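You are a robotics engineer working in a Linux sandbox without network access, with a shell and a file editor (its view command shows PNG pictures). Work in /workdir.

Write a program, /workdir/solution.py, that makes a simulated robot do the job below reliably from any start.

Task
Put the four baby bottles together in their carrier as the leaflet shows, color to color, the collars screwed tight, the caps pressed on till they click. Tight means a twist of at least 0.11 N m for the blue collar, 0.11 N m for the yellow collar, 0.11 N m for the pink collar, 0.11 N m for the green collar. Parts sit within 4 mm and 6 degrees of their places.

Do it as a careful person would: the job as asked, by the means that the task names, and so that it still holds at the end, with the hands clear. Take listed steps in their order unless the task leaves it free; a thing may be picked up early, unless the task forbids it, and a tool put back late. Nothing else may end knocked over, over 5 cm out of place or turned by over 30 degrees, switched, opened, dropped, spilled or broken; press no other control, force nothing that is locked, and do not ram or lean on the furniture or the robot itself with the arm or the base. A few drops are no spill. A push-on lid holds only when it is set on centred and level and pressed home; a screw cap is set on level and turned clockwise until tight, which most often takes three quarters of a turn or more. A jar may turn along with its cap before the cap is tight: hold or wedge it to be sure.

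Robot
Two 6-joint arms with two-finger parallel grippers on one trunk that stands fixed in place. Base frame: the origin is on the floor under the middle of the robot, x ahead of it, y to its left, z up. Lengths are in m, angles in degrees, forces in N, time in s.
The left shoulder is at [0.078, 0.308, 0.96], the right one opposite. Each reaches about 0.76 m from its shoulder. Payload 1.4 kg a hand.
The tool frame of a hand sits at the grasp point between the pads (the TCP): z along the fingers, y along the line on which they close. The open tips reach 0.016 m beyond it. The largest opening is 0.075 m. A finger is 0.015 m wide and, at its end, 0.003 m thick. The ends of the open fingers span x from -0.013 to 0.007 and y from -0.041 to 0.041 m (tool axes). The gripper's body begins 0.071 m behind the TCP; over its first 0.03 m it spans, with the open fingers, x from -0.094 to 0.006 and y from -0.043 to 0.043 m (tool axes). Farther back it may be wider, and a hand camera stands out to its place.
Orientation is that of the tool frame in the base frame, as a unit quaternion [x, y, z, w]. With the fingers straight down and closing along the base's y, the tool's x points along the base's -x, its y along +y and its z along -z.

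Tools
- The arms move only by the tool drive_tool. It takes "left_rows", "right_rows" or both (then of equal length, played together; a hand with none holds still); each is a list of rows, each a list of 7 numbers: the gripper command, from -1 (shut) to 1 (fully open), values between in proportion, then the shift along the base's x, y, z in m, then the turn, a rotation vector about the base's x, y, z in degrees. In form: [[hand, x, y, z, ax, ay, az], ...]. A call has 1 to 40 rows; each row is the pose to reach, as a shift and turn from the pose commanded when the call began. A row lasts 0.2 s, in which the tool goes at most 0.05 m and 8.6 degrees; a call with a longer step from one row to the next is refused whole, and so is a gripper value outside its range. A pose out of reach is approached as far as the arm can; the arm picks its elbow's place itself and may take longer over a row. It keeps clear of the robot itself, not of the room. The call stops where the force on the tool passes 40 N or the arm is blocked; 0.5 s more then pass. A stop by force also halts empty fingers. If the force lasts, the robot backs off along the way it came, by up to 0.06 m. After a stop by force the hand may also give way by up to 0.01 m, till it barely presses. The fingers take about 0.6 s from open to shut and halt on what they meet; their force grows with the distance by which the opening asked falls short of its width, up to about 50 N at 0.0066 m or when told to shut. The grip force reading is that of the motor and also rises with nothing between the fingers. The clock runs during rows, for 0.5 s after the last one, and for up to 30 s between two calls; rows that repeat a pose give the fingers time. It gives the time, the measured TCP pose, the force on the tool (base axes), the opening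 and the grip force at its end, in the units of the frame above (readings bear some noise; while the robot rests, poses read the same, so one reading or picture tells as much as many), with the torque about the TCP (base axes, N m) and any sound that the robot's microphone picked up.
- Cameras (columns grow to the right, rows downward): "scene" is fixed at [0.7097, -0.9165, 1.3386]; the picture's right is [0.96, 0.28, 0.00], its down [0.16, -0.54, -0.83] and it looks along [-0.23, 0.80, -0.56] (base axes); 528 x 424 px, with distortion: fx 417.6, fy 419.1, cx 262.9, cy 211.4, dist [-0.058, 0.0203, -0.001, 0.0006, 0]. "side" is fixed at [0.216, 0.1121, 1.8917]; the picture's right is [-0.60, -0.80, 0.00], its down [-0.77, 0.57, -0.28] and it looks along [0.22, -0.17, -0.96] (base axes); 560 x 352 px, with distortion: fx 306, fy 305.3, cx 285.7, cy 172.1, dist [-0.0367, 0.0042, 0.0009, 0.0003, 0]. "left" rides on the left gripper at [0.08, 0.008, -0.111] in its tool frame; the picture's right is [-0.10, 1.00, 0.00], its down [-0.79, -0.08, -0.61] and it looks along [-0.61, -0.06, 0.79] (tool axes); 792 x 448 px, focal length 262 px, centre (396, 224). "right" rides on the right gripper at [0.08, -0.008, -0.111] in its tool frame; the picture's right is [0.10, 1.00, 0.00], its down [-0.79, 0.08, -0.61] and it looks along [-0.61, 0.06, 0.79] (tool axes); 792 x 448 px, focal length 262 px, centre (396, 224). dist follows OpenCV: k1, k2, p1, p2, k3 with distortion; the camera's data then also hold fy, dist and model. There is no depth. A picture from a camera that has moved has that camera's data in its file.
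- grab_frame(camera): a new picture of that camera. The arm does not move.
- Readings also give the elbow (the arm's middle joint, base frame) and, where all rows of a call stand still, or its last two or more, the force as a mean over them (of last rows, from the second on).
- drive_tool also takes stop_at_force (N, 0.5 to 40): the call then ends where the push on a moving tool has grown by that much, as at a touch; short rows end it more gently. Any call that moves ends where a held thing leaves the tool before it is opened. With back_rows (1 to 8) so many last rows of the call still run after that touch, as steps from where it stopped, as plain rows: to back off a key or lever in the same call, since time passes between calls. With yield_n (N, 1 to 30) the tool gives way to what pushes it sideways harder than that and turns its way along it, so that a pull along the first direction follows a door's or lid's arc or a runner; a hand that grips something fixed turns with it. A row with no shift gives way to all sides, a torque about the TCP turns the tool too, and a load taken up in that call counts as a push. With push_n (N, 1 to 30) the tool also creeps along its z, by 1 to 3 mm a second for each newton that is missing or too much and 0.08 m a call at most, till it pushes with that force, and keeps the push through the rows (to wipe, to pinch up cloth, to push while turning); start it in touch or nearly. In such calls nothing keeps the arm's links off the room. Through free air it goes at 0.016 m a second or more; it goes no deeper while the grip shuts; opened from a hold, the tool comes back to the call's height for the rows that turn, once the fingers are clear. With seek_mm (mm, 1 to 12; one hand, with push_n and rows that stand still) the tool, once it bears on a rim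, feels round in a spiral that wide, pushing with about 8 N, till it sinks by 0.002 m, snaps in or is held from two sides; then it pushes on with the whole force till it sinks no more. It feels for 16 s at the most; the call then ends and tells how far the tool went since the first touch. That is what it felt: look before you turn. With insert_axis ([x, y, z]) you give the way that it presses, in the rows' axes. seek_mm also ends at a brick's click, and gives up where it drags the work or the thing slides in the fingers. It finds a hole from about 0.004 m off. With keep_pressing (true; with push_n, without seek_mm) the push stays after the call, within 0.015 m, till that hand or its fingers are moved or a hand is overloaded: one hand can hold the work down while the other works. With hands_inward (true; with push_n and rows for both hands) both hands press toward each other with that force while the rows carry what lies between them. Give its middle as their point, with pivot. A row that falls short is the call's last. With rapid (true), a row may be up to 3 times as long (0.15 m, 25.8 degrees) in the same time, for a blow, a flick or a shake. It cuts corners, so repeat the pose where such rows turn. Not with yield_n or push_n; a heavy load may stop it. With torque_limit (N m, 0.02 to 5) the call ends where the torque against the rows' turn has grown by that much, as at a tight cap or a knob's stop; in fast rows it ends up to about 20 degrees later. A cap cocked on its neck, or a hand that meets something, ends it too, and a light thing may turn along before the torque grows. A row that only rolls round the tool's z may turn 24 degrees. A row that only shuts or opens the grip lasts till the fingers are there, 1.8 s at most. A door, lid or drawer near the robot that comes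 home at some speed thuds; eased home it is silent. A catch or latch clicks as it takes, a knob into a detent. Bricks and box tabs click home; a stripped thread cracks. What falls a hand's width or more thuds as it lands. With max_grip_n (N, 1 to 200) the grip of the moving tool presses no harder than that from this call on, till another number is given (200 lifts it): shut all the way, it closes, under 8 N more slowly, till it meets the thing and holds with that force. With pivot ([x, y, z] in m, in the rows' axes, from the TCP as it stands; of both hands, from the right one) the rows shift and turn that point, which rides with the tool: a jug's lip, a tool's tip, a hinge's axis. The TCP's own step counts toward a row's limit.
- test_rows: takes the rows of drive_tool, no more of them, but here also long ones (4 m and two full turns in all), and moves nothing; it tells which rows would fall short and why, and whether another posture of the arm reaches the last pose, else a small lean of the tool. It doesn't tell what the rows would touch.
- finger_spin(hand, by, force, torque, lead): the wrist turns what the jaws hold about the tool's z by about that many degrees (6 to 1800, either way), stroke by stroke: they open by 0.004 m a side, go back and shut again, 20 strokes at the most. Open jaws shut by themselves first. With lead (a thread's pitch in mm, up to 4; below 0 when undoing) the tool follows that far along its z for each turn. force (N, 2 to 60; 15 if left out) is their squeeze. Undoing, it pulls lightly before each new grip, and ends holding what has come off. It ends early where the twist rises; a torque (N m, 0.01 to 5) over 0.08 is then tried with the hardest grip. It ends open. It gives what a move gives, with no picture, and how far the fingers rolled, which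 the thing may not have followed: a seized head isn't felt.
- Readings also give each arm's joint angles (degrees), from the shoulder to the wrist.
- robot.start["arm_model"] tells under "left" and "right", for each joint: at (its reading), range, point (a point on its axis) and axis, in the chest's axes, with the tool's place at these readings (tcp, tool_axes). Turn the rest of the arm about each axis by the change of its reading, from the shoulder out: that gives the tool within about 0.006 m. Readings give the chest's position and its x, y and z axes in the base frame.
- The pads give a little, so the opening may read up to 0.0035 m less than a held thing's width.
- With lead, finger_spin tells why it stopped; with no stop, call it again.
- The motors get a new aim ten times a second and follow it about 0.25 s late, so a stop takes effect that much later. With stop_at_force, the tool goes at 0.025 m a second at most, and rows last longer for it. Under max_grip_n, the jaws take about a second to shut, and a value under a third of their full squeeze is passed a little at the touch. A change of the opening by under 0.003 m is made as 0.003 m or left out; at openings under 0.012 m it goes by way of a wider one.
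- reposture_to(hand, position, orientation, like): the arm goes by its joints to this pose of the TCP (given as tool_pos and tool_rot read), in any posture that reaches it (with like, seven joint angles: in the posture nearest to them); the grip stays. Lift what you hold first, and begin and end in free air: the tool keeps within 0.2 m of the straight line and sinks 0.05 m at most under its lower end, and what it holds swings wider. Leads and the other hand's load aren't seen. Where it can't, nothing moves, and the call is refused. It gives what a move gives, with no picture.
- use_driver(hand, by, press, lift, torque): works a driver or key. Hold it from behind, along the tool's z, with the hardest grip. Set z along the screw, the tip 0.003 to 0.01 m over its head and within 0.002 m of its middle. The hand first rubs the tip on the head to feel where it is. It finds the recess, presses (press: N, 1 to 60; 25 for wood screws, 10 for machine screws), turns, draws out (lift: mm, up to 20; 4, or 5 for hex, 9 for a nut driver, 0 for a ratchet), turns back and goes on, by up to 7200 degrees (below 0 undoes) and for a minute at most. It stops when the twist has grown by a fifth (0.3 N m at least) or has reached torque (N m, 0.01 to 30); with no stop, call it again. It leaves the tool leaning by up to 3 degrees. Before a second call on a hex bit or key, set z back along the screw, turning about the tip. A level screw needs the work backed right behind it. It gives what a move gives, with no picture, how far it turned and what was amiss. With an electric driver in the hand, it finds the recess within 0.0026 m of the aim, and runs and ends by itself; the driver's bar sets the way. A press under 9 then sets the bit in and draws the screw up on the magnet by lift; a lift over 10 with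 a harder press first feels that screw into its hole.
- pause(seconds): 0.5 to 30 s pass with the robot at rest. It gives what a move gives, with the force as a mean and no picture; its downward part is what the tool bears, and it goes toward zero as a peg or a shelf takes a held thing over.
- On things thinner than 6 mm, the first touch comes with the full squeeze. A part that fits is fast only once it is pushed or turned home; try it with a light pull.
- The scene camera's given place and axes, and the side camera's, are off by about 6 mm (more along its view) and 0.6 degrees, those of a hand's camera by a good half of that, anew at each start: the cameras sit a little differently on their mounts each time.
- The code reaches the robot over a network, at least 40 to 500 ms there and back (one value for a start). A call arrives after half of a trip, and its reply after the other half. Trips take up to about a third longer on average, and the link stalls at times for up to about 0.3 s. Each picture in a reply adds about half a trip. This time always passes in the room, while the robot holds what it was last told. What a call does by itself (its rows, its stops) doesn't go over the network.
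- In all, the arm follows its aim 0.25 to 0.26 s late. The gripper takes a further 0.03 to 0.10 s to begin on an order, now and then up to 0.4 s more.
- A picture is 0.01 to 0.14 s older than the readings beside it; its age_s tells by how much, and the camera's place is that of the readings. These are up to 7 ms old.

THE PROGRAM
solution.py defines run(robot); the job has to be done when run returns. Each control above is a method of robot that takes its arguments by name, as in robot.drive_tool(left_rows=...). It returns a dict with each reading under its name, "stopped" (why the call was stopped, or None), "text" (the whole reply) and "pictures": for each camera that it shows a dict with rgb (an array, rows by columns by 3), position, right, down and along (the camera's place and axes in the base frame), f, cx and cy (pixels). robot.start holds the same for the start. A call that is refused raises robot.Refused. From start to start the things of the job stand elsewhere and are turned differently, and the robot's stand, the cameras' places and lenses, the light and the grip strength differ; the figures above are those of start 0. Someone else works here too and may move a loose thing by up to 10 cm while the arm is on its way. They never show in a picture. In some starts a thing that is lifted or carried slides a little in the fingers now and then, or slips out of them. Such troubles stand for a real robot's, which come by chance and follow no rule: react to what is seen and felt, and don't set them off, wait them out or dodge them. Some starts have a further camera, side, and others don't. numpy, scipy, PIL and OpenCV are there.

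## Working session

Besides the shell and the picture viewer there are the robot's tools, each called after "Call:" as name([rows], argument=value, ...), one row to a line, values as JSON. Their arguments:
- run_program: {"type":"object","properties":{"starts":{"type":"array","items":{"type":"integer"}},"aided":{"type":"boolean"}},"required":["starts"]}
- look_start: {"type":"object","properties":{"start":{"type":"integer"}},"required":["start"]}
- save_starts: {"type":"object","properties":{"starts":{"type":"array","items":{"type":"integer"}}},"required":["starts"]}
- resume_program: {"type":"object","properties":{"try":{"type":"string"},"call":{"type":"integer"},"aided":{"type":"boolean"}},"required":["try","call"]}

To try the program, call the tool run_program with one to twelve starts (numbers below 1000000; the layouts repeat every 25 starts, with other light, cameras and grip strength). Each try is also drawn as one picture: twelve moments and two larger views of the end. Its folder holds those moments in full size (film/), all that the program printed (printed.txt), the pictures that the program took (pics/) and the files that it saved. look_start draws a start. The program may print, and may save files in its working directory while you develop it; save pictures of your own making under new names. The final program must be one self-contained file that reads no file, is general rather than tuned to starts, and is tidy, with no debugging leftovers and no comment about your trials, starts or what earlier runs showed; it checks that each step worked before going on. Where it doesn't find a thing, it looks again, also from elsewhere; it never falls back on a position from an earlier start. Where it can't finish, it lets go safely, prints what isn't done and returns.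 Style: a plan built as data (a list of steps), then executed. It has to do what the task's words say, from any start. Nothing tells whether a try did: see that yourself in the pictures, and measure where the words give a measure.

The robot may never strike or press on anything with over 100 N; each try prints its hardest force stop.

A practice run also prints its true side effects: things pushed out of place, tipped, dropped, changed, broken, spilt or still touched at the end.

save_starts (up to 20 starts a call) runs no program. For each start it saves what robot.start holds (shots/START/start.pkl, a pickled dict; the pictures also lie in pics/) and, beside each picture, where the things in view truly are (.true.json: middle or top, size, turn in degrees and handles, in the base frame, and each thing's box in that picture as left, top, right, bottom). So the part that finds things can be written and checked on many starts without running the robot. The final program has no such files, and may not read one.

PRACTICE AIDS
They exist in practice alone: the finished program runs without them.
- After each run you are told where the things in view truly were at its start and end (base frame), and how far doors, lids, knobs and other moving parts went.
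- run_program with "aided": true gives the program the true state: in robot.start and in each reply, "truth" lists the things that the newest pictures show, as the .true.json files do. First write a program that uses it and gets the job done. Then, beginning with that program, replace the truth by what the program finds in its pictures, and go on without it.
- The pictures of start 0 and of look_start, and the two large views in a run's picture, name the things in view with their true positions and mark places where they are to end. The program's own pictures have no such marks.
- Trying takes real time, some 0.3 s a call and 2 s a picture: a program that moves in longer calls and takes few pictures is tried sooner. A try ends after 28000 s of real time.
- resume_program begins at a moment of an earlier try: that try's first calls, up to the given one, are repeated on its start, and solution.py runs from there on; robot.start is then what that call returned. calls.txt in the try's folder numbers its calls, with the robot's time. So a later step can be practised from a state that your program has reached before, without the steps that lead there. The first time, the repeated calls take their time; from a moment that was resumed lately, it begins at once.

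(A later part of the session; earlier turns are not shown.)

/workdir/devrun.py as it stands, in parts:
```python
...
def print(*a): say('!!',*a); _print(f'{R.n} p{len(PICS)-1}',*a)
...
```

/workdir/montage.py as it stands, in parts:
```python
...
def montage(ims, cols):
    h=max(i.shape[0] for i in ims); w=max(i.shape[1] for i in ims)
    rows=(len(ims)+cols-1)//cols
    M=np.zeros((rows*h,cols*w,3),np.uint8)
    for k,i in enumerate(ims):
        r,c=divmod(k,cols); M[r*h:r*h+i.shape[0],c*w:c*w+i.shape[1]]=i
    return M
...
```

Call:
run_program(starts=[348,373,324,325,326,327,328,329,330,332,343,344])

```text
start 348: the program ran to its end; ended at 2275 s after 1139 calls; force stops 0; side effects: none; picture: runs/040_start348/film.png
truly, at the start (base frame, m): bottle carrier middle [0.381, -0.016, 0.758], turned -139.0 degrees; blue baby bottle middle [0.22, 0.389, 0.808], turned -23.0 degrees; vent tube middle [0.539, 0.779, 0.752], turned -44.0 degrees; bottle nipple middle [0.293, -0.257, 0.77], turned -43.0 degrees; yellow baby bottle middle [0.599, 0.253, 0.766], turned 90.0 degrees; vent tube middle [0.314, 0.2, 0.806], turned 88.0 degrees; bottle nipple middle [0.351, -0.292, 0.77], turned -15.0 degrees; pink baby bottle middle [0.424, 0.492, 0.767], turned -13.0 degrees; vent tube middle [0.396, 0.238, 0.761], turned 97.0 degrees; bottle nipple middle [0.495, -0.513, 0.761], turned -99.0 degrees; green baby bottle middle [0.324, 0.377, 0.776], turned -102.0 degrees; vent tube middle [0.496, 0.177, 0.757], turned -73.0 degrees; bottle nipple middle [0.515, -0.223, 0.765], turned -83.0 degrees; blue collar middle [0.405, -0.359, 0.758], turned 88.0 degrees; blue bottle cap middle [0.322, -0.473, 0.774], turned -4.0 degrees; yellow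 collar middle [0.199, -0.348, 0.757], turned 63.0 degrees
truly, at the end (base frame, m): bottle carrier middle [0.335, -0.032, 0.758], turned -115.0 degrees; blue baby bottle middle [0.388, 0.08, 0.809], turned 157.0 degrees; vent tube middle [0.283, -0.142, 0.825], turned 10.0 degrees; bottle nipple middle [0.316, -0.069, 0.891], turned -157.0 degrees; yellow baby bottle middle [0.471, -0.064, 0.799], turned -68.0 degrees; vent tube middle [0.388, 0.081, 0.825], turned -67.0 degrees; bottle nipple middle [0.472, -0.064, 0.881], turned -178.0 degrees; pink baby bottle middle [0.317, -0.069, 0.809], turned 12.0 degrees; vent tube middle [0.472, -0.064, 0.815], turned -123.0 degrees; bottle nipple middle [0.388, 0.08, 0.891], turned -167.0 degrees; green baby bottle middle [0.283, -0.143, 0.809], turned 100.0 degrees; vent tube middle [0.317, -0.069, 0.825], turned -40.0 degrees; bottle nipple middle [0.283, -0.142, 0.891], turned 93.0 degrees; blue collar middle [0.388, 0.08, 0.867], turned 14.0 degrees; blue bottle cap middle [0.388, 0.08, 0.895], turned 86.0 degrees; yellow collar middle [0.471, -0.064, 0.863], turned 18.0 degrees
Could not fetch the carrier: stopped in row 6 (right hand): the held thing left the tool; the commanded pose is now the measured one.
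Could not put the yellow collar: the yellow bottle is not where it was.
Could not recover: stopped in row 27 (right hand): the held thing left the tool; the commanded pose is now the measured one.
Could not put the yellow bottle: the fingers did not get hold of the yellow bottle.
Could not put the yellow bottle: the yellow bottle lies a little differently.
Could not put the yellow bottle: the fingers did not get hold of the yellow bottle.
Could not put the yellow bottle: the fingers did not get hold of the yellow bottle.
Could not put the yellow bottle: the fingers did not get hold of the yellow bottle.
Could not put the yellow bottle: the fingers did not get hold of the yellow bottle.
Could not put the yellow bottle: the fingers did not get hold of the yellow bottle.
Could not put the yellow bottle: the fingers did not get hold of the yellow bottle.
Could not put the yellow bottle: the yellow bottle does not go onto its seat.
Could not put the yellow bottle: the fingers did not get hold of the yellow bottle.
Could not put the yellow bottle: the fingers did not get hold of the yellow bottle.
Could not put the yellow bottle: the fingers did not get hold of the yellow bottle.
Could not put the yellow bottle: the fingers did not get hold of the yellow bottle.
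Could not put the yellow bottle: the fingers did not get hold of the yellow bottle.
Not done: put the yellow bottle; put the yellow tube; put the yellow nipple; put the yellow collar; screw the yellow collar; put the yellow cap; press the yellow cap.

start 373: the program ran to its end; ended at 1661 s after 809 calls; force stops 0; side effects: none; picture: runs/040_start373/film.png
truly, at the start (base frame, m): bottle carrier middle [0.381, -0.016, 0.758], turned -139.0 degrees; blue baby bottle middle [0.22, 0.389, 0.808], turned -23.0 degrees; vent tube middle [0.539, 0.779, 0.752], turned -44.0 degrees; bottle nipple middle [0.293, -0.257, 0.77], turned -43.0 degrees; yellow baby bottle middle [0.599, 0.253, 0.766], turned 90.0 degrees; vent tube middle [0.314, 0.2, 0.806], turned 88.0 degrees; bottle nipple middle [0.351, -0.292, 0.77], turned -15.0 degrees; pink baby bottle middle [0.424, 0.492, 0.767], turned -13.0 degrees; vent tube middle [0.396, 0.238, 0.761], turned 97.0 degrees; bottle nipple middle [0.495, -0.513, 0.761], turned -99.0 degrees; green baby bottle middle [0.324, 0.377, 0.776], turned -102.0 degrees; vent tube middle [0.496, 0.177, 0.757], turned -73.0 degrees; bottle nipple middle [0.515, -0.223, 0.765], turned -83.0 degrees; blue collar middle [0.405, -0.359, 0.758], turned 88.0 degrees; blue bottle cap middle [0.322, -0.473, 0.774], turned -4.0 degrees; yellow collar middle [0.199, -0.348, 0.757], turned 63.0 degrees
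truly, at the end (base frame, m): bottle carrier middle [0.315, -0.026, 0.758], turned -107.0 degrees; blue baby bottle middle [0.352, 0.093, 0.809], turned 150.0 degrees; vent tube middle [0.278, -0.142, 0.825], turned 36.0 degrees; bottle nipple middle [0.353, 0.093, 0.891], turned 169.0 degrees; yellow baby bottle middle [0.327, 0.014, 0.809], turned -2.0 degrees; vent tube middle [0.353, 0.093, 0.825], turned -69.0 degrees; bottle nipple middle [0.327, 0.014, 0.891], turned -139.0 degrees; pink baby bottle middle [0.302, -0.064, 0.809], turned -14.0 degrees; vent tube middle [0.327, 0.014, 0.825], turned -66.0 degrees; bottle nipple middle [0.303, -0.064, 0.891], turned -141.0 degrees; green baby bottle middle [0.277, -0.143, 0.809], turned 90.0 degrees; vent tube middle [0.303, -0.063, 0.825], turned -61.0 degrees; bottle nipple middle [0.278, -0.142, 0.891], turned 96.0 degrees; blue collar middle [0.352, 0.093, 0.867], turned 15.0 degrees; blue bottle cap middle [0.352, 0.093, 0.895], turned 87.0 degrees; yellow collar middle [0.327, 0.014, 0.867], turned 86.0 degrees
Could not fetch the carrier: the white carrier is not where it was.
All four bottles are put together.

start 324: the program ran to its end; ended at 1832 s after 876 calls; force stops 0; side effects: none; picture: runs/040_start324/film.png
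truly, at the start (base frame, m): bottle carrier middle [0.463, -0.065, 0.758], turned -162.0 degrees; blue baby bottle middle [0.417, 0.417, 0.767], turned 174.0 degrees; vent tube middle [0.31, 0.067, 0.752], turned 88.0 degrees; bottle nipple middle [0.34, -0.333, 0.77], turned 91.0 degrees; yellow baby bottle middle [0.604, 0.105, 0.808], turned 37.0 degrees; vent tube middle [0.302, 0.257, 0.757], turned 75.0 degrees; bottle nipple middle [0.42, -0.332, 0.77], turned 91.0 degrees; pink baby bottle middle [0.509, 0.405, 0.767], turned 176.0 degrees; vent tube middle [0.416, 0.262, 0.761], turned 94.0 degrees; bottle nipple middle [0.501, -0.303, 0.77], turned 143.0 degrees; green baby bottle middle [0.422, 0.177, 0.808], turned 165.0 degrees; vent tube middle [0.507, 0.226, 0.761], turned -14.0 degrees; bottle nipple middle [0.604, -0.197, 0.761], turned 170.0 degrees; blue collar middle [0.63, -0.471, 0.756], turned 99.0 degrees; blue bottle cap middle [0.422, -0.496, 0.774], turned 91.0 degrees; yellow collar middle [0.313, -0.409, 0.758], turned -49.0 degrees
truly, at the end (base frame, m): bottle carrier middle [0.388, -0.117, 0.758], turned 119.0 degrees; blue baby bottle middle [0.447, -0.224, 0.809], turned -30.0 degrees; vent tube middle [0.446, -0.224, 0.825], turned 50.0 degrees; bottle nipple middle [0.369, -0.081, 0.891], turned -14.0 degrees; yellow baby bottle middle [0.407, -0.153, 0.809], turned -124.0 degrees; vent tube middle [0.407, -0.153, 0.825], turned -81.0 degrees; bottle nipple middle [0.407, -0.153, 0.891], turned 5.0 degrees; pink baby bottle middle [0.368, -0.081, 0.809], turned -42.0 degrees; vent tube middle [0.328, -0.008, 0.825], turned 151.0 degrees; bottle nipple middle [0.328, -0.009, 0.891], turned -1.0 degrees; green baby bottle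 middle [0.328, -0.008, 0.809], turned -64.0 degrees; vent tube middle [0.369, -0.081, 0.825], turned -31.0 degrees; bottle nipple middle [0.447, -0.224, 0.891], turned 62.0 degrees; blue collar middle [0.447, -0.224, 0.867], turned -11.0 degrees; blue bottle cap middle [0.447, -0.224, 0.897], turned 132.0 degrees; yellow collar middle [0.407, -0.153, 0.867], turned -131.0 degrees
Could not put the blue tube: the teal tube does not show in the fingers as it should.
Could not put the blue nipple: the beige nipple is not where it was.
All four bottles are put together.

start 325: the program ran to its end; ended at 1385 s after 739 calls; force stops 0; side effects: none; picture: runs/040_start325/film.png
truly, at the start (base frame, m): bottle carrier middle [0.528, 0.027, 0.758], turned 11.0 degrees; blue baby bottle middle [0.401, 0.335, 0.808], turned -90.0 degrees; vent tube middle [0.465, 0.266, 0.761], turned 4.0 degrees; bottle nipple middle [0.377, -0.288, 0.77], turned 158.0 degrees; yellow baby bottle middle [0.758, 0.158, 0.767], turned 90.0 degrees; vent tube middle [0.582, 0.162, 0.757], turned 162.0 degrees; bottle nipple middle [0.452, -0.312, 0.77], turned -179.0 degrees; pink baby bottle middle [0.52, 0.466, 0.767], turned 179.0 degrees; vent tube middle [0.424, 0.177, 0.759], turned -161.0 degrees; bottle nipple middle [0.53, -0.257, 0.77], turned 77.0 degrees; green baby bottle middle [0.537, 0.277, 0.808], turned -91.0 degrees; vent tube middle [0.357, 0.256, 0.756], turned -156.0 degrees; bottle nipple middle [0.644, -0.176, 0.761], turned 90.0 degrees; blue collar middle [0.557, -0.343, 0.758], turned -174.0 degrees; blue bottle cap middle [0.479, -0.451, 0.774], turned 92.0 degrees; yellow collar middle [0.396, -0.372, 0.758], turned 92.0 degrees
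truly, at the end (base frame, m): bottle carrier middle [0.365, -0.058, 0.758], turned 89.0 degrees; blue baby bottle middle [0.362, -0.179, 0.809], turned 64.0 degrees; vent tube middle [0.369, 0.067, 0.825], turned -111.0 degrees; bottle nipple middle [0.362, -0.178, 0.891], turned 44.0 degrees; yellow baby bottle middle [0.363, -0.098, 0.809], turned 67.0 degrees; vent tube middle [0.367, -0.016, 0.825], turned -62.0 degrees; bottle nipple middle [0.363, -0.099, 0.891], turned 126.0 degrees; pink baby bottle middle [0.367, -0.016, 0.809], turned -115.0 degrees; vent tube middle [0.364, -0.099, 0.825], turned -80.0 degrees; bottle nipple middle [0.367, -0.016, 0.891], turned -6.0 degrees; green baby bottle middle [0.369, 0.066, 0.809], turned 44.0 degrees; vent tube middle [0.362, -0.178, 0.825], turned -102.0 degrees; bottle nipple middle [0.369, 0.067, 0.891], turned -14.0 degrees; blue collar middle [0.362, -0.179, 0.867], turned 77.0 degrees; blue bottle cap middle [0.362, -0.179, 0.895], turned 133.0 degrees; yellow collar middle [0.363, -0.098, 0.867], turned -26.0 degrees
Could not put the yellow bottle: no grasp brings the bottle to its seat.
All four bottles are put together.

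start 326: the program ran to its end; ended at 1813 s after 892 calls; force stops 0; side effects: none; picture: runs/040_start326/film.png
truly, at the start (base frame, m): bottle carrier middle [0.425, -0.024, 0.758], turned 171.0 degrees; blue baby bottle middle [0.284, 0.306, 0.808], turned 179.0 degrees; vent tube middle [0.216, 0.175, 0.752], turned 173.0 degrees; bottle nipple middle [0.245, -0.257, 0.766], turned -176.0 degrees; yellow baby bottle middle [0.661, 0.253, 0.767], turned -89.0 degrees; vent tube middle [0.419, 0.163, 0.756], turned 7.0 degrees; bottle nipple middle [0.361, -0.257, 0.77], turned -63.0 degrees; pink baby bottle middle [0.486, 0.478, 0.767], turned 176.0 degrees; vent tube middle [0.387, 0.388, 0.757], turned 15.0 degrees; bottle nipple middle [0.305, -0.275, 0.77], turned -175.0 degrees; green baby bottle middle [0.375, 0.265, 0.808], turned -65.0 degrees; vent tube middle [0.504, 0.207, 0.761], turned 9.0 degrees; bottle nipple middle [0.591, -0.267, 0.767], turned 116.0 degrees; blue collar middle [0.467, -0.276, 0.758], turned -102.0 degrees; blue bottle cap middle [0.339, -0.511, 0.765], turned 89.0 degrees; yellow collar middle [0.269, -0.399, 0.758], turned -97.0 degrees
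truly, at the end (base frame, m): bottle carrier middle [0.308, -0.033, 0.758], turned 87.0 degrees; blue baby bottle middle [0.302, -0.155, 0.809], turned -65.0 degrees; vent tube middle [0.31, 0.007, 0.825], turned 149.0 degrees; bottle nipple middle [0.31, 0.007, 0.891], turned 3.0 degrees; yellow baby bottle middle [0.306, -0.075, 0.809], turned 5.0 degrees; vent tube middle [0.306, -0.075, 0.825], turned -93.0 degrees; bottle nipple middle [0.306, -0.075, 0.891], turned -168.0 degrees; pink baby bottle middle [0.31, 0.007, 0.809], turned 90.0 degrees; vent tube middle [0.302, -0.154, 0.825], turned -98.0 degrees; bottle nipple middle [0.302, -0.154, 0.891], turned 73.0 degrees; green baby bottle middle [0.315, 0.089, 0.809], turned 128.0 degrees; vent tube middle [0.315, 0.09, 0.825], turned 45.0 degrees; bottle nipple middle [0.315, 0.09, 0.891], turned 39.0 degrees; blue collar middle [0.302, -0.155, 0.867], turned 142.0 degrees; blue bottle cap middle [0.302, -0.155, 0.895], turned 151.0 degrees; yellow collar middle [0.306, -0.075, 0.867], turned -168.0 degrees
Could not put the pink bottle: the pink bottle does not show in the fingers as it should.
Could not put the pink tube: stopped in row 7 (right hand): the held thing left the tool; the commanded pose is now the measured one.
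All four bottles are put together.

start 327: the program ran to its end; ended at 1713 s after 905 calls; force stops 0; side effects: none; picture: runs/040_start327/film.png
truly, at the start (base frame, m): bottle carrier middle [0.342, 0.053, 0.758], turned -157.0 degrees; blue baby bottle middle [0.255, 0.452, 0.808], turned -113.0 degrees; vent tube middle [0.232, 0.297, 0.806], turned 92.0 degrees; bottle nipple middle [0.245, -0.183, 0.77], turned 90.0 degrees; yellow baby bottle middle [0.319, 0.257, 0.808], turned 36.0 degrees; vent tube middle [0.222, 0.376, 0.761], turned -18.0 degrees; bottle nipple middle [0.318, -0.167, 0.77], turned 144.0 degrees; pink baby bottle middle [0.4, 0.444, 0.808], turned -83.0 degrees; vent tube middle [0.331, 0.506, 0.757], turned -16.0 degrees; bottle nipple middle [0.405, -0.183, 0.77], turned 90.0 degrees; green baby bottle middle [0.297, 0.369, 0.808], turned -168.0 degrees; vent tube middle [0.419, 0.315, 0.761], turned 16.0 degrees; bottle nipple middle [0.491, -0.2, 0.77], turned -162.0 degrees; blue collar middle [0.421, -0.249, 0.758], turned 87.0 degrees; blue bottle cap middle [0.317, -0.401, 0.77], turned 0.0 degrees; yellow collar middle [0.245, -0.265, 0.758], turned 90.0 degrees
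truly, at the end (base frame, m): bottle carrier middle [0.362, 0.031, 0.758], turned -133.0 degrees; blue baby bottle middle [0.447, 0.121, 0.809], turned 42.0 degrees; vent tube middle [0.446, 0.122, 0.825], turned -107.0 degrees; bottle nipple middle [0.391, 0.061, 0.891], turned -98.0 degrees; yellow baby bottle middle [0.391, 0.06, 0.809], turned -170.0 degrees; vent tube middle [0.335, 0.002, 0.825], turned 36.0 degrees; bottle nipple middle [0.446, 0.122, 0.891], turned 20.0 degrees; pink baby bottle middle [0.335, 0.002, 0.809], turned 51.0 degrees; vent tube middle [0.391, 0.061, 0.825], turned -25.0 degrees; bottle nipple middle [0.278, -0.056, 0.891], turned -53.0 degrees; green baby bottle middle [0.278, -0.057, 0.809], turned -70.0 degrees; vent tube middle [0.279, -0.057, 0.825], turned 92.0 degrees; bottle nipple middle [0.335, 0.002, 0.891], turned 91.0 degrees; blue collar middle [0.447, 0.121, 0.867], turned 9.0 degrees; blue bottle cap middle [0.447, 0.121, 0.895], turned 150.0 degrees; yellow collar middle [0.391, 0.06, 0.867], turned 67.0 degrees
Could not put the pink tube: the teal tube does not show in the fingers as it should.
Could not put the pink tube: the teal tube is not where it was.
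All four bottles are put together.

start 328: the program ran to its end; ended at 1634 s after 922 calls; force stops 0; side effects: none; picture: runs/040_start328/film.png
truly, at the start (base frame, m): bottle carrier middle [0.489, 0.083, 0.758], turned -25.0 degrees; blue baby bottle middle [0.428, 0.567, 0.766], turned -179.0 degrees; vent tube middle [0.335, 0.245, 0.752], turned 72.0 degrees; bottle nipple middle [0.435, -0.175, 0.77], turned -125.0 degrees; yellow baby bottle middle [0.735, 0.362, 0.766], turned 112.0 degrees; vent tube middle [0.368, 0.359, 0.756], turned 101.0 degrees; bottle nipple middle [0.504, -0.159, 0.77], turned -6.0 degrees; pink baby bottle middle [0.511, 0.43, 0.808], turned 176.0 degrees; vent tube middle [0.619, 0.222, 0.756], turned 133.0 degrees; bottle nipple middle [0.555, -0.183, 0.77], turned 90.0 degrees; green baby bottle middle [0.47, 0.331, 0.808], turned -129.0 degrees; vent tube middle [0.426, 0.23, 0.756], turned -127.0 degrees; bottle nipple middle [0.663, -0.155, 0.77], turned 18.0 degrees; blue collar middle [0.555, -0.265, 0.758], turned 90.0 degrees; blue bottle cap middle [0.467, -0.38, 0.774], turned -78.0 degrees; yellow collar middle [0.358, -0.263, 0.758], turned -51.0 degrees
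truly, at the end (base frame, m): bottle carrier middle [0.437, 0.027, 0.758], turned 63.0 degrees; blue baby bottle middle [0.381, -0.081, 0.809], turned -20.0 degrees; vent tube middle [0.418, -0.009, 0.825], turned -36.0 degrees; bottle nipple middle [0.382, -0.08, 0.891], turned 119.0 degrees; yellow baby bottle middle [0.419, -0.009, 0.809], turned -132.0 degrees; vent tube middle [0.381, -0.08, 0.825], turned -82.0 degrees; bottle nipple middle [0.419, -0.009, 0.891], turned -152.0 degrees; pink baby bottle middle [0.456, 0.062, 0.809], turned 9.0 degrees; vent tube middle [0.496, 0.136, 0.825], turned 146.0 degrees; bottle nipple middle [0.457, 0.063, 0.891], turned -10.0 degrees; green baby bottle middle [0.495, 0.136, 0.809], turned 58.0 degrees; vent tube middle [0.456, 0.062, 0.825], turned 35.0 degrees; bottle nipple middle [0.496, 0.136, 0.891], turned -91.0 degrees; blue collar middle [0.381, -0.081, 0.867], turned -15.0 degrees; blue bottle cap middle [0.381, -0.081, 0.897], turned 7.0 degrees; yellow collar middle [0.419, -0.009, 0.867], turned 174.0 degrees
Could not put the yellow bottle: the yellow bottle is not where it was.
Could not put the blue cap: the blue cap does not sit right.
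All four bottles are put together.

start 329: the program ran to its end; ended at 1647 s after 859 calls; force stops 0; side effects: none; picture: runs/040_start329/film.png
truly, at the start (base frame, m): bottle carrier middle [0.413, -0.048, 0.758], turned 20.0 degrees; blue baby bottle middle [0.39, 0.486, 0.767], turned -4.0 degrees; vent tube middle [0.276, 0.281, 0.756], turned -82.0 degrees; bottle nipple middle [0.285, -0.255, 0.77], turned -169.0 degrees; yellow baby bottle middle [0.52, 0.265, 0.808], turned -95.0 degrees; vent tube middle [0.337, 0.153, 0.756], turned -156.0 degrees; bottle nipple middle [0.464, -0.514, 0.761], turned 104.0 degrees; pink baby bottle middle [0.446, 0.473, 0.766], turned 176.0 degrees; vent tube middle [0.459, 0.166, 0.759], turned 129.0 degrees; bottle nipple middle [0.455, -0.283, 0.77], turned 90.0 degrees; green baby bottle middle [0.359, 0.265, 0.808], turned 82.0 degrees; vent tube middle [0.548, 0.182, 0.759], turned -60.0 degrees; bottle nipple middle [0.539, -0.2, 0.761], turned 67.0 degrees; blue collar middle [0.454, -0.352, 0.758], turned 25.0 degrees; blue bottle cap middle [0.375, -0.447, 0.774], turned 90.0 degrees; yellow collar middle [0.275, -0.321, 0.758], turned -55.0 degrees
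truly, at the end (base frame, m): bottle carrier middle [0.37, -0.037, 0.758], turned -40.0 degrees; blue baby bottle middle [0.276, 0.043, 0.809], turned 128.0 degrees; vent tube middle [0.402, -0.064, 0.825], turned -82.0 degrees; bottle nipple middle [0.34, -0.011, 0.891], turned 43.0 degrees; yellow baby bottle middle [0.34, -0.01, 0.809], turned 89.0 degrees; vent tube middle [0.276, 0.044, 0.825], turned 16.0 degrees; bottle nipple middle [0.401, -0.063, 0.891], turned 65.0 degrees; pink baby bottle middle [0.402, -0.064, 0.809], turned -26.0 degrees; vent tube middle [0.34, -0.011, 0.825], turned -147.0 degrees; green baby bottle middle [0.466, -0.116, 0.809], turned -165.0 degrees; vent tube middle [0.466, -0.117, 0.825], turned -37.0 degrees; bottle nipple middle [0.466, -0.117, 0.891], turned -151.0 degrees; blue collar middle [0.276, 0.043, 0.867], turned -44.0 degrees; blue bottle cap middle [0.276, 0.043, 0.895], turned -173.0 degrees; yellow collar middle [0.34, -0.01, 0.867], turned -69.0 degrees; yellow bottle cap middle [0.34, -0.01, 0.897], turned 89.0 degrees
Could not put the yellow bottle: stopped in row 7 (left hand): the held thing left the tool; the commanded pose is now the measured one.
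Could not put the yellow tube: the fingers did not get hold of the teal tube.
Could not put the yellow tube: the teal tube lies a little differently.
All four bottles are put together.

start 330: the program ran to its end; ended at 1563 s after 862 calls; force stops 0; side effects: none; picture: runs/040_start330/film.png
truly, at the start (base frame, m): bottle carrier middle [0.365, 0.158, 0.758], turned -21.0 degrees; blue baby bottle middle [0.281, 0.562, 0.808], turned 175.0 degrees; vent tube middle [0.27, 0.41, 0.761], turned -98.0 degrees; bottle nipple middle [0.236, -0.082, 0.77], turned 40.0 degrees; yellow baby bottle middle [0.467, 0.459, 0.808], turned -92.0 degrees; vent tube middle [0.372, 0.388, 0.761], turned -159.0 degrees; bottle nipple middle [0.32, -0.086, 0.77], turned -28.0 degrees; pink baby bottle middle [0.37, 0.67, 0.766], turned 5.0 degrees; vent tube middle [0.221, 0.473, 0.756], turned -82.0 degrees; bottle nipple middle [0.395, -0.112, 0.77], turned 8.0 degrees; green baby bottle middle [0.393, 0.481, 0.808], turned -164.0 degrees; vent tube middle [0.321, 0.489, 0.761], turned -34.0 degrees; bottle nipple middle [0.522, -0.076, 0.77], turned 144.0 degrees; blue collar middle [0.494, -0.244, 0.758], turned -74.0 degrees; blue bottle cap middle [0.309, -0.286, 0.774], turned 179.0 degrees; yellow collar middle [0.233, -0.195, 0.758], turned 104.0 degrees
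truly, at the end (base frame, m): bottle carrier middle [0.346, 0.133, 0.758], turned -81.0 degrees; blue baby bottle middle [0.328, 0.255, 0.809], turned -18.0 degrees; vent tube middle [0.364, 0.012, 0.825], turned -101.0 degrees; bottle nipple middle [0.329, 0.256, 0.891], turned -32.0 degrees; yellow baby bottle middle [0.34, 0.175, 0.809], turned 103.0 degrees; vent tube middle [0.34, 0.175, 0.825], turned -44.0 degrees; bottle nipple middle [0.341, 0.176, 0.891], turned -112.0 degrees; pink baby bottle middle [0.353, 0.093, 0.809], turned 158.0 degrees; vent tube middle [0.354, 0.093, 0.825], turned -69.0 degrees; bottle nipple middle [0.353, 0.093, 0.891], turned -111.0 degrees; green baby bottle middle [0.364, 0.012, 0.809], turned -13.0 degrees; vent tube middle [0.329, 0.256, 0.825], turned -125.0 degrees; bottle nipple middle [0.364, 0.012, 0.891], turned 31.0 degrees; blue collar middle [0.328, 0.255, 0.867], turned -134.0 degrees; blue bottle cap middle [0.328, 0.255, 0.895], turned -126.0 degrees; yellow collar middle [0.34, 0.175, 0.867], turned -19.0 degrees
Could not put the green tube: the teal tube is not where it was.
Could not put the yellow cap: the yellow cap is not where it was.
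All four bottles are put together.

start 332: the program ran to its end; ended at 1467 s after 713 calls; force stops 0; side effects: none; picture: runs/040_start332/film.png
truly, at the start (base frame, m): bottle carrier middle [0.398, -0.096, 0.758], turned -78.0 degrees; blue baby bottle middle [0.284, 0.314, 0.808], turned 67.0 degrees; vent tube middle [0.262, 0.185, 0.757], turned 101.0 degrees; bottle nipple middle [0.314, -0.374, 0.77], turned -174.0 degrees; yellow baby bottle middle [0.491, 0.21, 0.808], turned -171.0 degrees; vent tube middle [0.448, 0.114, 0.759], turned -123.0 degrees; bottle nipple middle [0.38, -0.302, 0.77], turned 96.0 degrees; pink baby bottle middle [0.391, 0.43, 0.766], turned 4.0 degrees; vent tube middle [0.582, 0.085, 0.752], turned -63.0 degrees; bottle nipple middle [0.364, -0.493, 0.77], turned 147.0 degrees; green baby bottle middle [0.409, 0.256, 0.808], turned 69.0 degrees; vent tube middle [0.335, 0.246, 0.761], turned 31.0 degrees; bottle nipple middle [0.581, -0.299, 0.766], turned 20.0 degrees; blue collar middle [0.462, -0.351, 0.758], turned -46.0 degrees; blue bottle cap middle [0.382, -0.56, 0.765], turned -19.0 degrees; yellow collar middle [0.247, -0.39, 0.756], turned -94.0 degrees
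truly, at the end (base frame, m): bottle carrier middle [0.398, -0.096, 0.758], turned -78.0 degrees; blue baby bottle middle [0.373, 0.026, 0.809], turned -95.0 degrees; vent tube middle [0.39, -0.057, 0.825], turned -97.0 degrees; bottle nipple middle [0.406, -0.135, 0.891], turned 108.0 degrees; yellow baby bottle middle [0.39, -0.057, 0.809], turned -1.0 degrees; vent tube middle [0.405, -0.135, 0.825], turned 12.0 degrees; bottle nipple middle [0.373, 0.026, 0.891], turned 4.0 degrees; pink baby bottle middle [0.405, -0.136, 0.809], turned 116.0 degrees; vent tube middle [0.422, -0.215, 0.825], turned 80.0 degrees; bottle nipple middle [0.39, -0.056, 0.891], turned 30.0 degrees; green baby bottle middle [0.422, -0.216, 0.809], turned -93.0 degrees; vent tube middle [0.373, 0.026, 0.825], turned -54.0 degrees; bottle nipple middle [0.421, -0.215, 0.891], turned -105.0 degrees; blue collar middle [0.373, 0.026, 0.867], turned -108.0 degrees; blue bottle cap middle [0.373, 0.026, 0.895], turned 61.0 degrees; yellow collar middle [0.39, -0.057, 0.867], turned -82.0 degrees
All four bottles are put together.

start 343: the program ran to its end; ended at 1491 s after 735 calls; force stops 0; side effects: none; picture: runs/040_start343/film.png
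truly, at the start (base frame, m): bottle carrier middle [0.422, 0.0, 0.758], turned -168.0 degrees; blue baby bottle middle [0.279, 0.584, 0.766], turned 0.0 degrees; vent tube middle [0.473, 0.257, 0.756], turned -170.0 degrees; bottle nipple middle [0.327, -0.158, 0.77], turned -2.0 degrees; yellow baby bottle middle [0.52, 0.365, 0.808], turned -95.0 degrees; vent tube middle [0.308, 0.258, 0.756], turned -19.0 degrees; bottle nipple middle [0.427, -0.193, 0.77], turned 68.0 degrees; pink baby bottle middle [0.449, 0.435, 0.808], turned 5.0 degrees; vent tube middle [0.407, 0.23, 0.756], turned -140.0 degrees; bottle nipple middle [0.472, -0.412, 0.761], turned -179.0 degrees; green baby bottle middle [0.267, 0.359, 0.808], turned 31.0 degrees; vent tube middle [0.379, 0.369, 0.761], turned -101.0 degrees; bottle nipple middle [0.719, -0.232, 0.761], turned -44.0 degrees; blue collar middle [0.455, -0.265, 0.758], turned 90.0 degrees; blue bottle cap middle [0.336, -0.375, 0.774], turned -100.0 degrees; yellow collar middle [0.247, -0.276, 0.756], turned 134.0 degrees
truly, at the end (base frame, m): bottle carrier middle [0.316, 0.043, 0.758], turned -109.0 degrees; blue baby bottle middle [0.356, 0.16, 0.809], turned 159.0 degrees; vent tube middle [0.331, 0.082, 0.825], turned 83.0 degrees; bottle nipple middle [0.356, 0.159, 0.891], turned -145.0 degrees; yellow baby bottle middle [0.33, 0.081, 0.809], turned 71.0 degrees; vent tube middle [0.357, 0.159, 0.825], turned -112.0 degrees; bottle nipple middle [0.33, 0.082, 0.891], turned -26.0 degrees; pink baby bottle middle [0.303, 0.004, 0.809], turned 70.0 degrees; vent tube middle [0.303, 0.005, 0.825], turned -41.0 degrees; bottle nipple middle [0.303, 0.004, 0.891], turned 34.0 degrees; green baby bottle middle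 [0.276, -0.073, 0.809], turned 167.0 degrees; vent tube middle [0.275, -0.072, 0.825], turned -71.0 degrees; bottle nipple middle [0.275, -0.072, 0.891], turned -122.0 degrees; blue collar middle [0.356, 0.16, 0.867], turned -5.0 degrees; blue bottle cap middle [0.356, 0.16, 0.895], turned -5.0 degrees; yellow collar middle [0.33, 0.081, 0.867], turned 149.0 degrees
All four bottles are put together.

start 344: the program ran to its end; ended at 1517 s after 801 calls; force stops 0; side effects: none; picture: runs/040_start344/film.png
truly, at the start (base frame, m): bottle carrier middle [0.517, -0.098, 0.758], turned -95.0 degrees; blue baby bottle middle [0.381, 0.217, 0.808], turned -46.0 degrees; vent tube middle [0.383, 0.336, 0.756], turned -168.0 degrees; bottle nipple middle [0.352, -0.355, 0.77], turned 19.0 degrees; yellow baby bottle middle [0.642, 0.211, 0.808], turned 125.0 degrees; vent tube middle [0.476, 0.121, 0.761], turned -106.0 degrees; bottle nipple middle [0.421, -0.319, 0.77], turned 95.0 degrees; pink baby bottle middle [0.56, 0.297, 0.808], turned -80.0 degrees; vent tube middle [0.342, 0.09, 0.757], turned 158.0 degrees; bottle nipple middle [0.539, -0.329, 0.77], turned 91.0 degrees; green baby bottle middle [0.47, 0.424, 0.767], turned -179.0 degrees; vent tube middle [0.712, 0.093, 0.752], turned 25.0 degrees; bottle nipple middle [0.702, -0.352, 0.761], turned 89.0 degrees; blue collar middle [0.541, -0.411, 0.758], turned 91.0 degrees; blue bottle cap middle [0.463, -0.495, 0.774], turned 91.0 degrees; yellow collar middle [0.371, -0.43, 0.758], turned -17.0 degrees
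truly, at the end (base frame, m): bottle carrier middle [0.387, -0.092, 0.758], turned -101.0 degrees; blue baby bottle middle [0.41, 0.03, 0.809], turned 125.0 degrees; vent tube middle [0.41, 0.031, 0.825], turned -90.0 degrees; yellow baby bottle middle [0.395, -0.052, 0.809], turned -86.0 degrees; vent tube middle [0.379, -0.131, 0.825], turned 22.0 degrees; bottle nipple middle [0.396, -0.051, 0.891], turned -3.0 degrees; pink baby bottle middle [0.378, -0.131, 0.809], turned 95.0 degrees; vent tube middle [0.395, -0.051, 0.825], turned -99.0 degrees; bottle nipple middle [0.364, -0.211, 0.891], turned -11.0 degrees; green baby bottle middle [0.363, -0.212, 0.809], turned -2.0 degrees; vent tube middle [0.363, -0.212, 0.825], turned -57.0 degrees; bottle nipple middle [0.379, -0.132, 0.891], turned 28.0 degrees; blue collar middle [0.41, 0.03, 0.867], turned 2.0 degrees; blue bottle cap middle [0.41, 0.03, 0.895], turned 157.0 degrees; yellow collar middle [0.395, -0.052, 0.867], turned -34.0 degrees; yellow bottle cap middle [0.395, -0.052, 0.895], turned 172.0 degrees
Could not put the green tube: no grasp brings the tube to its seat.
Could not put the green tube: no grasp brings the tube to its seat.
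Could not put the pink nipple: the fingers did not get hold of the beige nipple.
Could not put the pink nipple: stopped in row 3 (right hand): the held thing left the tool; the commanded pose is now the measured one.
All four bottles are put together.
```

View /workdir/runs/040_start348/film.png

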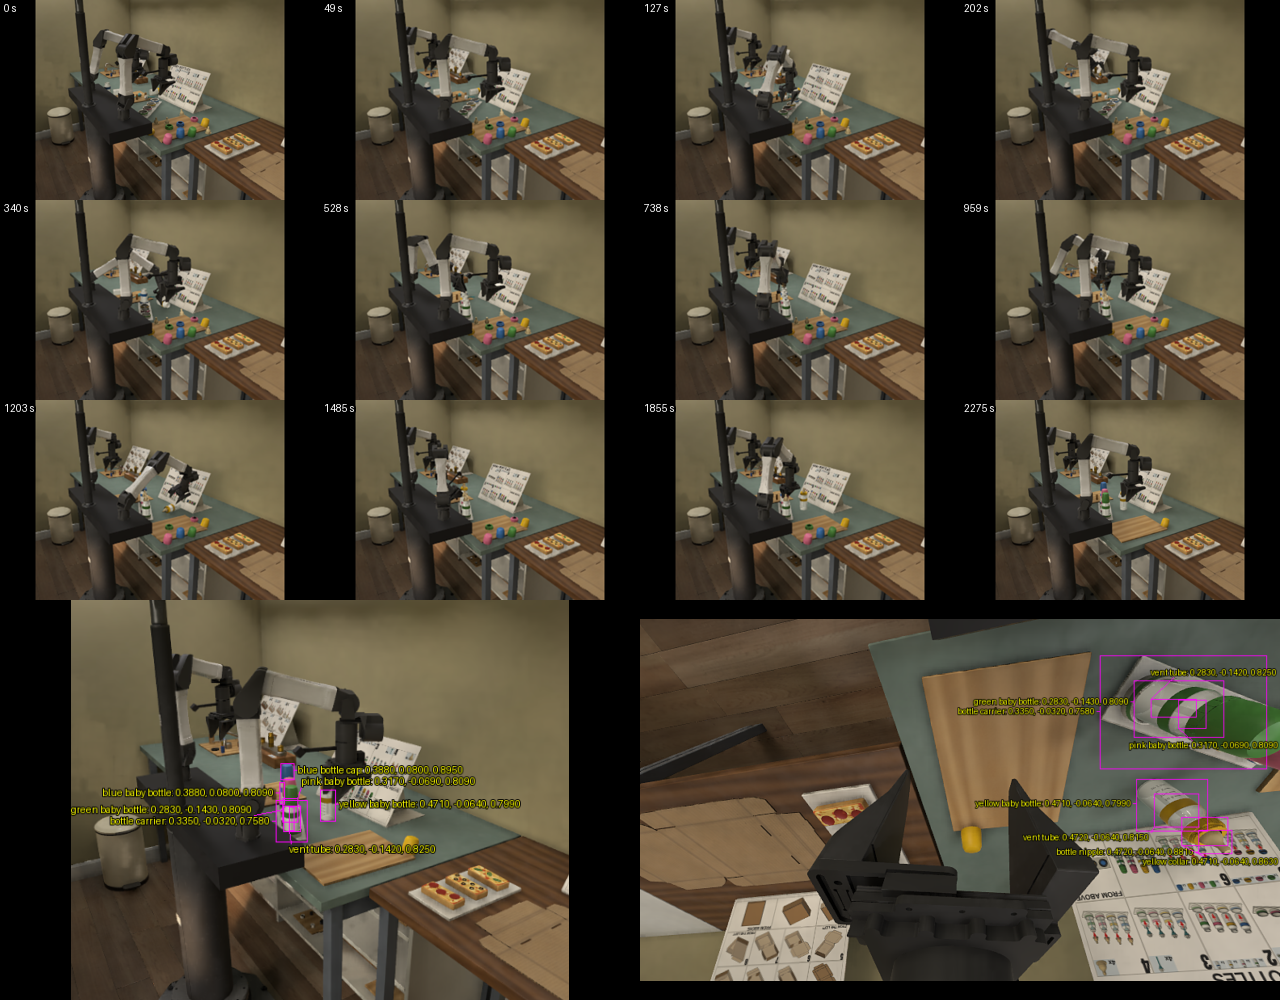

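```bash
cd /workdir; ls runs/040_start348 runs/040_start348/film; ls runs/040_start348/pics | wc -l; head -5 runs/040_start348/calls.txt | cut -c1-250; grep -n "left the tool" runs/040_start348/calls.txt | cut -c1-250; cat around.py
```

```text
runs/040_start348:
calls.txt
film
film.png
pics
printed.txt
solution.py

runs/040_start348/film:
00_0s.png
01_49s.png
02_127s.png
03_202s.png
04_340s.png
05_528s.png
06_738s.png
07_959s.png
08_1203s.png
09_1485s.png
10_1855s.png
11_2275s.png
692
1 3.3 s drive_tool
2 5.4 s drive_tool
3 7.2 s drive_tool
4 7.4 s grab_frame
5 9.1 s drive_tool
import sys
run,a,b=sys.argv[1],int(sys.argv[2]),int(sys.argv[3])
import re
for l in open(f'runs/{run}/detail.txt'):
    if l.strip() and l.split()[0].isdigit() and a<=int(l.split()[0])<=b: print(re.sub(r' +',' ',l.rstrip())[:190])
```

```bash
cd /workdir && ls runs/040_start348/pics | grep png | sed -n '1,8p'; awk '$4=="grab_frame"{n++; printf "%d:c%d:%ds ", n,$1,$2} END{print ""}' runs/040_start348/calls.txt | fold -w 200 | sed -n 8,22p; cat montage.py
```

```text
000_left.png
000_right.png
000_scene.png
000_side.png
005_left.png
007_left.png
010_left.png
012_left.png
4:c330:649s 115:c336:660s 116:c339:668s 117:c345:678s 118:c347:685s 119:c349:687s 120:c351:690s 121:c358:709s 122:c360:713s 123:c362:715s 124:c364:718s 125:c371:740s 126:c373:743s 127:c375:745s 128:c3
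80:754s 129:c382:756s 130:c384:758s 131:c388:764s 132:c391:768s 133:c393:774s 134:c398:782s 135:c400:785s 136:c402:788s 137:c406:794s 138:c409:798s 139:c411:802s 140:c417:812s 141:c419:815s 142:c421:8
18s 143:c425:824s 144:c428:828s 145:c430:832s 146:c437:843s 147:c439:847s 148:c441:849s 149:c445:857s 150:c448:861s 151:c450:865s 152:c455:873s 153:c457:878s 154:c459:881s 155:c464:891s 156:c467:895s 
157:c470:903s 158:c516:1017s 159:c519:1023s 160:c525:1036s 161:c527:1043s 162:c529:1046s 163:c534:1057s 164:c536:1060s 165:c538:1065s 166:c545:1082s 167:c547:1084s 168:c549:1086s 169:c551:1091s 170:c5
53:1094s 171:c555:1097s 172:c557:1100s 173:c559:1104s 174:c561:1107s 175:c563:1109s 176:c565:1112s 177:c567:1116s 178:c569:1118s 179:c571:1122s 180:c574:1127s 181:c576:1129s 182:c578:1131s 183:c580:11
35s 184:c582:1138s 185:c584:1142s 186:c586:1144s 187:c588:1148s 188:c590:1151s 189:c592:1154s 190:c594:1157s 191:c596:1160s 192:c598:1163s 193:c600:1167s 194:c603:1203s 195:c608:1212s 196:c610:1216s 1
97:c615:1225s 198:c617:1228s 199:c625:1242s 200:c627:1245s 201:c629:1249s 202:c631:1253s 203:c633:1256s 204:c635:1259s 205:c637:1263s 206:c639:1267s 207:c647:1281s 208:c649:1284s 209:c651:1287s 210:c6
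53:1292s 211:c660:1304s 212:c662:1307s 213:c664:1313s 214:c666:1318s 215:c674:1332s 216:c676:1335s 217:c678:1339s 218:c680:1343s 219:c687:1355s 220:c689:1358s 221:c691:1364s 222:c693:1369s 223:c700:13
81s 224:c702:1384s 225:c704:1388s 226:c706:1392s 227:c714:1406s 228:c716:1409s 229:c718:1413s 230:c720:1417s 231:c727:1429s 232:c729:1436s 233:c732:1448s 234:c734:1452s 235:c737:1459s 236:c739:1464s 2
37:c741:1468s 238:c743:1470s 239:c749:1487s 240:c751:1490s 241:c753:1492s 242:c757:1501s 243:c759:1507s 244:c761:1510s 245:c763:1514s 246:c768:1526s 247:c777:1553s 248:c779:1554s 249:c781:1557s 250:c7
83:1562s 251:c785:1564s 252:c787:1568s 253:c789:1571s 254:c791:1575s 255:c793:1578s 256:c795:1580s 257:c797:1583s 258:c799:1586s 259:c801:1589s 260:c803:1592s 261:c806:1596s 262:c808:1598s 263:c810:16
01s 264:c812:1605s 265:c814:1608s 266:c816:1612s 267:c818:1614s 268:c820:1618s 269:c822:1621s 270:c824:1624s 271:c826:1627s 272:c828:1630s 273:c830:1633s 274:c832:1636s 275:c835:1672s 276:c843:1685s 2
77:c845:1688s 278:c847:1692s 279:c849:1696s 280:c857:1710s 281:c859:1712s 282:c861:1717s 283:c863:1721s 284:c871:1734s 285:c873:1737s 286:c875:1740s 287:c877:1745s 288:c885:1759s 289:c887:1762s 290:c8
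89:1767s 291:c891:1772s 292:c899:1785s 293:c901:1788s 294:c903:1792s 295:c905:1797s 296:c911:1807s 297:c913:1811s 298:c915:1814s 299:c919:1820s 300:c922:1824s 301:c924:1827s 302:c970:1943s 303:c972:19
48s 304:c977:1956s 305:c979:1961s 306:c981:1963s 307:c985:1969s 308:c988:1973s 309:c990:1976s 310:c1036:2091s 311:c1038:2095s 312:c1044:2105s 313:c1046:2111s 314:c1048:2114s 315:c1052:2120s 316:c1054:
import sys, cv2, numpy as np
def montage(ims, cols):
    h=max(i.shape[0] for i in ims); w=max(i.shape[1] for i in ims)
    rows=(len(ims)+cols-1)//cols
    M=np.zeros((rows*h,cols*w,3),np.uint8)
    for k,i in enumerate(ims):
        r,c=divmod(k,cols); M[r*h:r*h+i.shape[0],c*w:c*w+i.shape[1]]=i
    return M
if __name__=='__main__':
    out=sys.argv[1]; cols=int(sys.argv[2]); sc=float(sys.argv[3])
    ims=[]
    for f in sys.argv[4:]:
        i=cv2.imread(f); i=cv2.resize(i,None,fx=sc,fy=sc,interpolation=cv2.INTER_CUBIC if sc>1 else cv2.INTER_AREA)
        cv2.putText(i,f[-28:],(3,12),0,0.4,(0,255,255),1); ims.append(i)
    cv2.imwrite(out,montage(ims,cols))
```

```bash
cd /workdir && python - <<'E'
import glob,json,os
F=sorted((f for f in glob.glob('runs/040_start348/pics/*.png') if not os.path.basename(f).startswith('000_')),key=lambda f:int(os.path.basename(f).split('_')[0]))
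print(len(F)); print([ (i+1,os.path.basename(f)) for i,f in enumerate(F)][152:170])
os.system('python montage.py tmp/e2.png 3 0.7 '+' '.join(F[156:168]))
E
sed -n 515,548p runs/040_start348/calls.txt | tr '\n' ';'
```

```text
342
[(153, '506_right.png'), (154, '508_right.png'), (155, '513_right.png'), (156, '516_right.png'), (157, '519_left.png'), (158, '568_left.png'), (159, '571_right.png'), (160, '577_right.png'), (161, '579_right.png'), (162, '581_right.png'), (163, '586_right.png'), (164, '588_right.png'), (165, '591_right.png'), (166, '598_right.png'), (167, '600_right.png'), (168, '602_right.png'), (169, '604_right.png'), (170, '606_right.png')]
515 1017.3 s drive_tool;516 1017.5 s grab_frame;517 1021.1 s drive_tool;518 1023.0 s drive_tool;519 1023.3 s grab_frame;520 1026.6 s drive_tool;521 1028.3 s drive_tool;522 1030.2 s drive_tool;523 1033.1 s drive_tool;524 1036.7 s drive_tool;525 1036.9 s grab_frame;526 1043.1 s drive_tool;527 1043.3 s grab_frame;528 1046.7 s drive_tool;529 1046.9 s grab_frame;530 1049.8 s drive_tool;531 1051.5 s drive_tool;532 1053.9 s drive_tool;533 1057.6 s drive_tool;534 1057.9 s grab_frame;535 1060.7 s drive_tool;536 1060.9 s grab_frame;537 1064.9 s drive_tool;538 1065.1 s grab_frame;539 1067.0 s drive_tool;540 1074.7 s drive_tool;541 1076.1 s drive_tool;542 1077.6 s drive_tool;543 1078.5 s reposture_to;544 1081.9 s drive_tool;545 1082.2 s grab_frame;546 1084.1 s drive_tool;547 1084.3 s grab_frame;548 1086.5 s drive_tool;
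```

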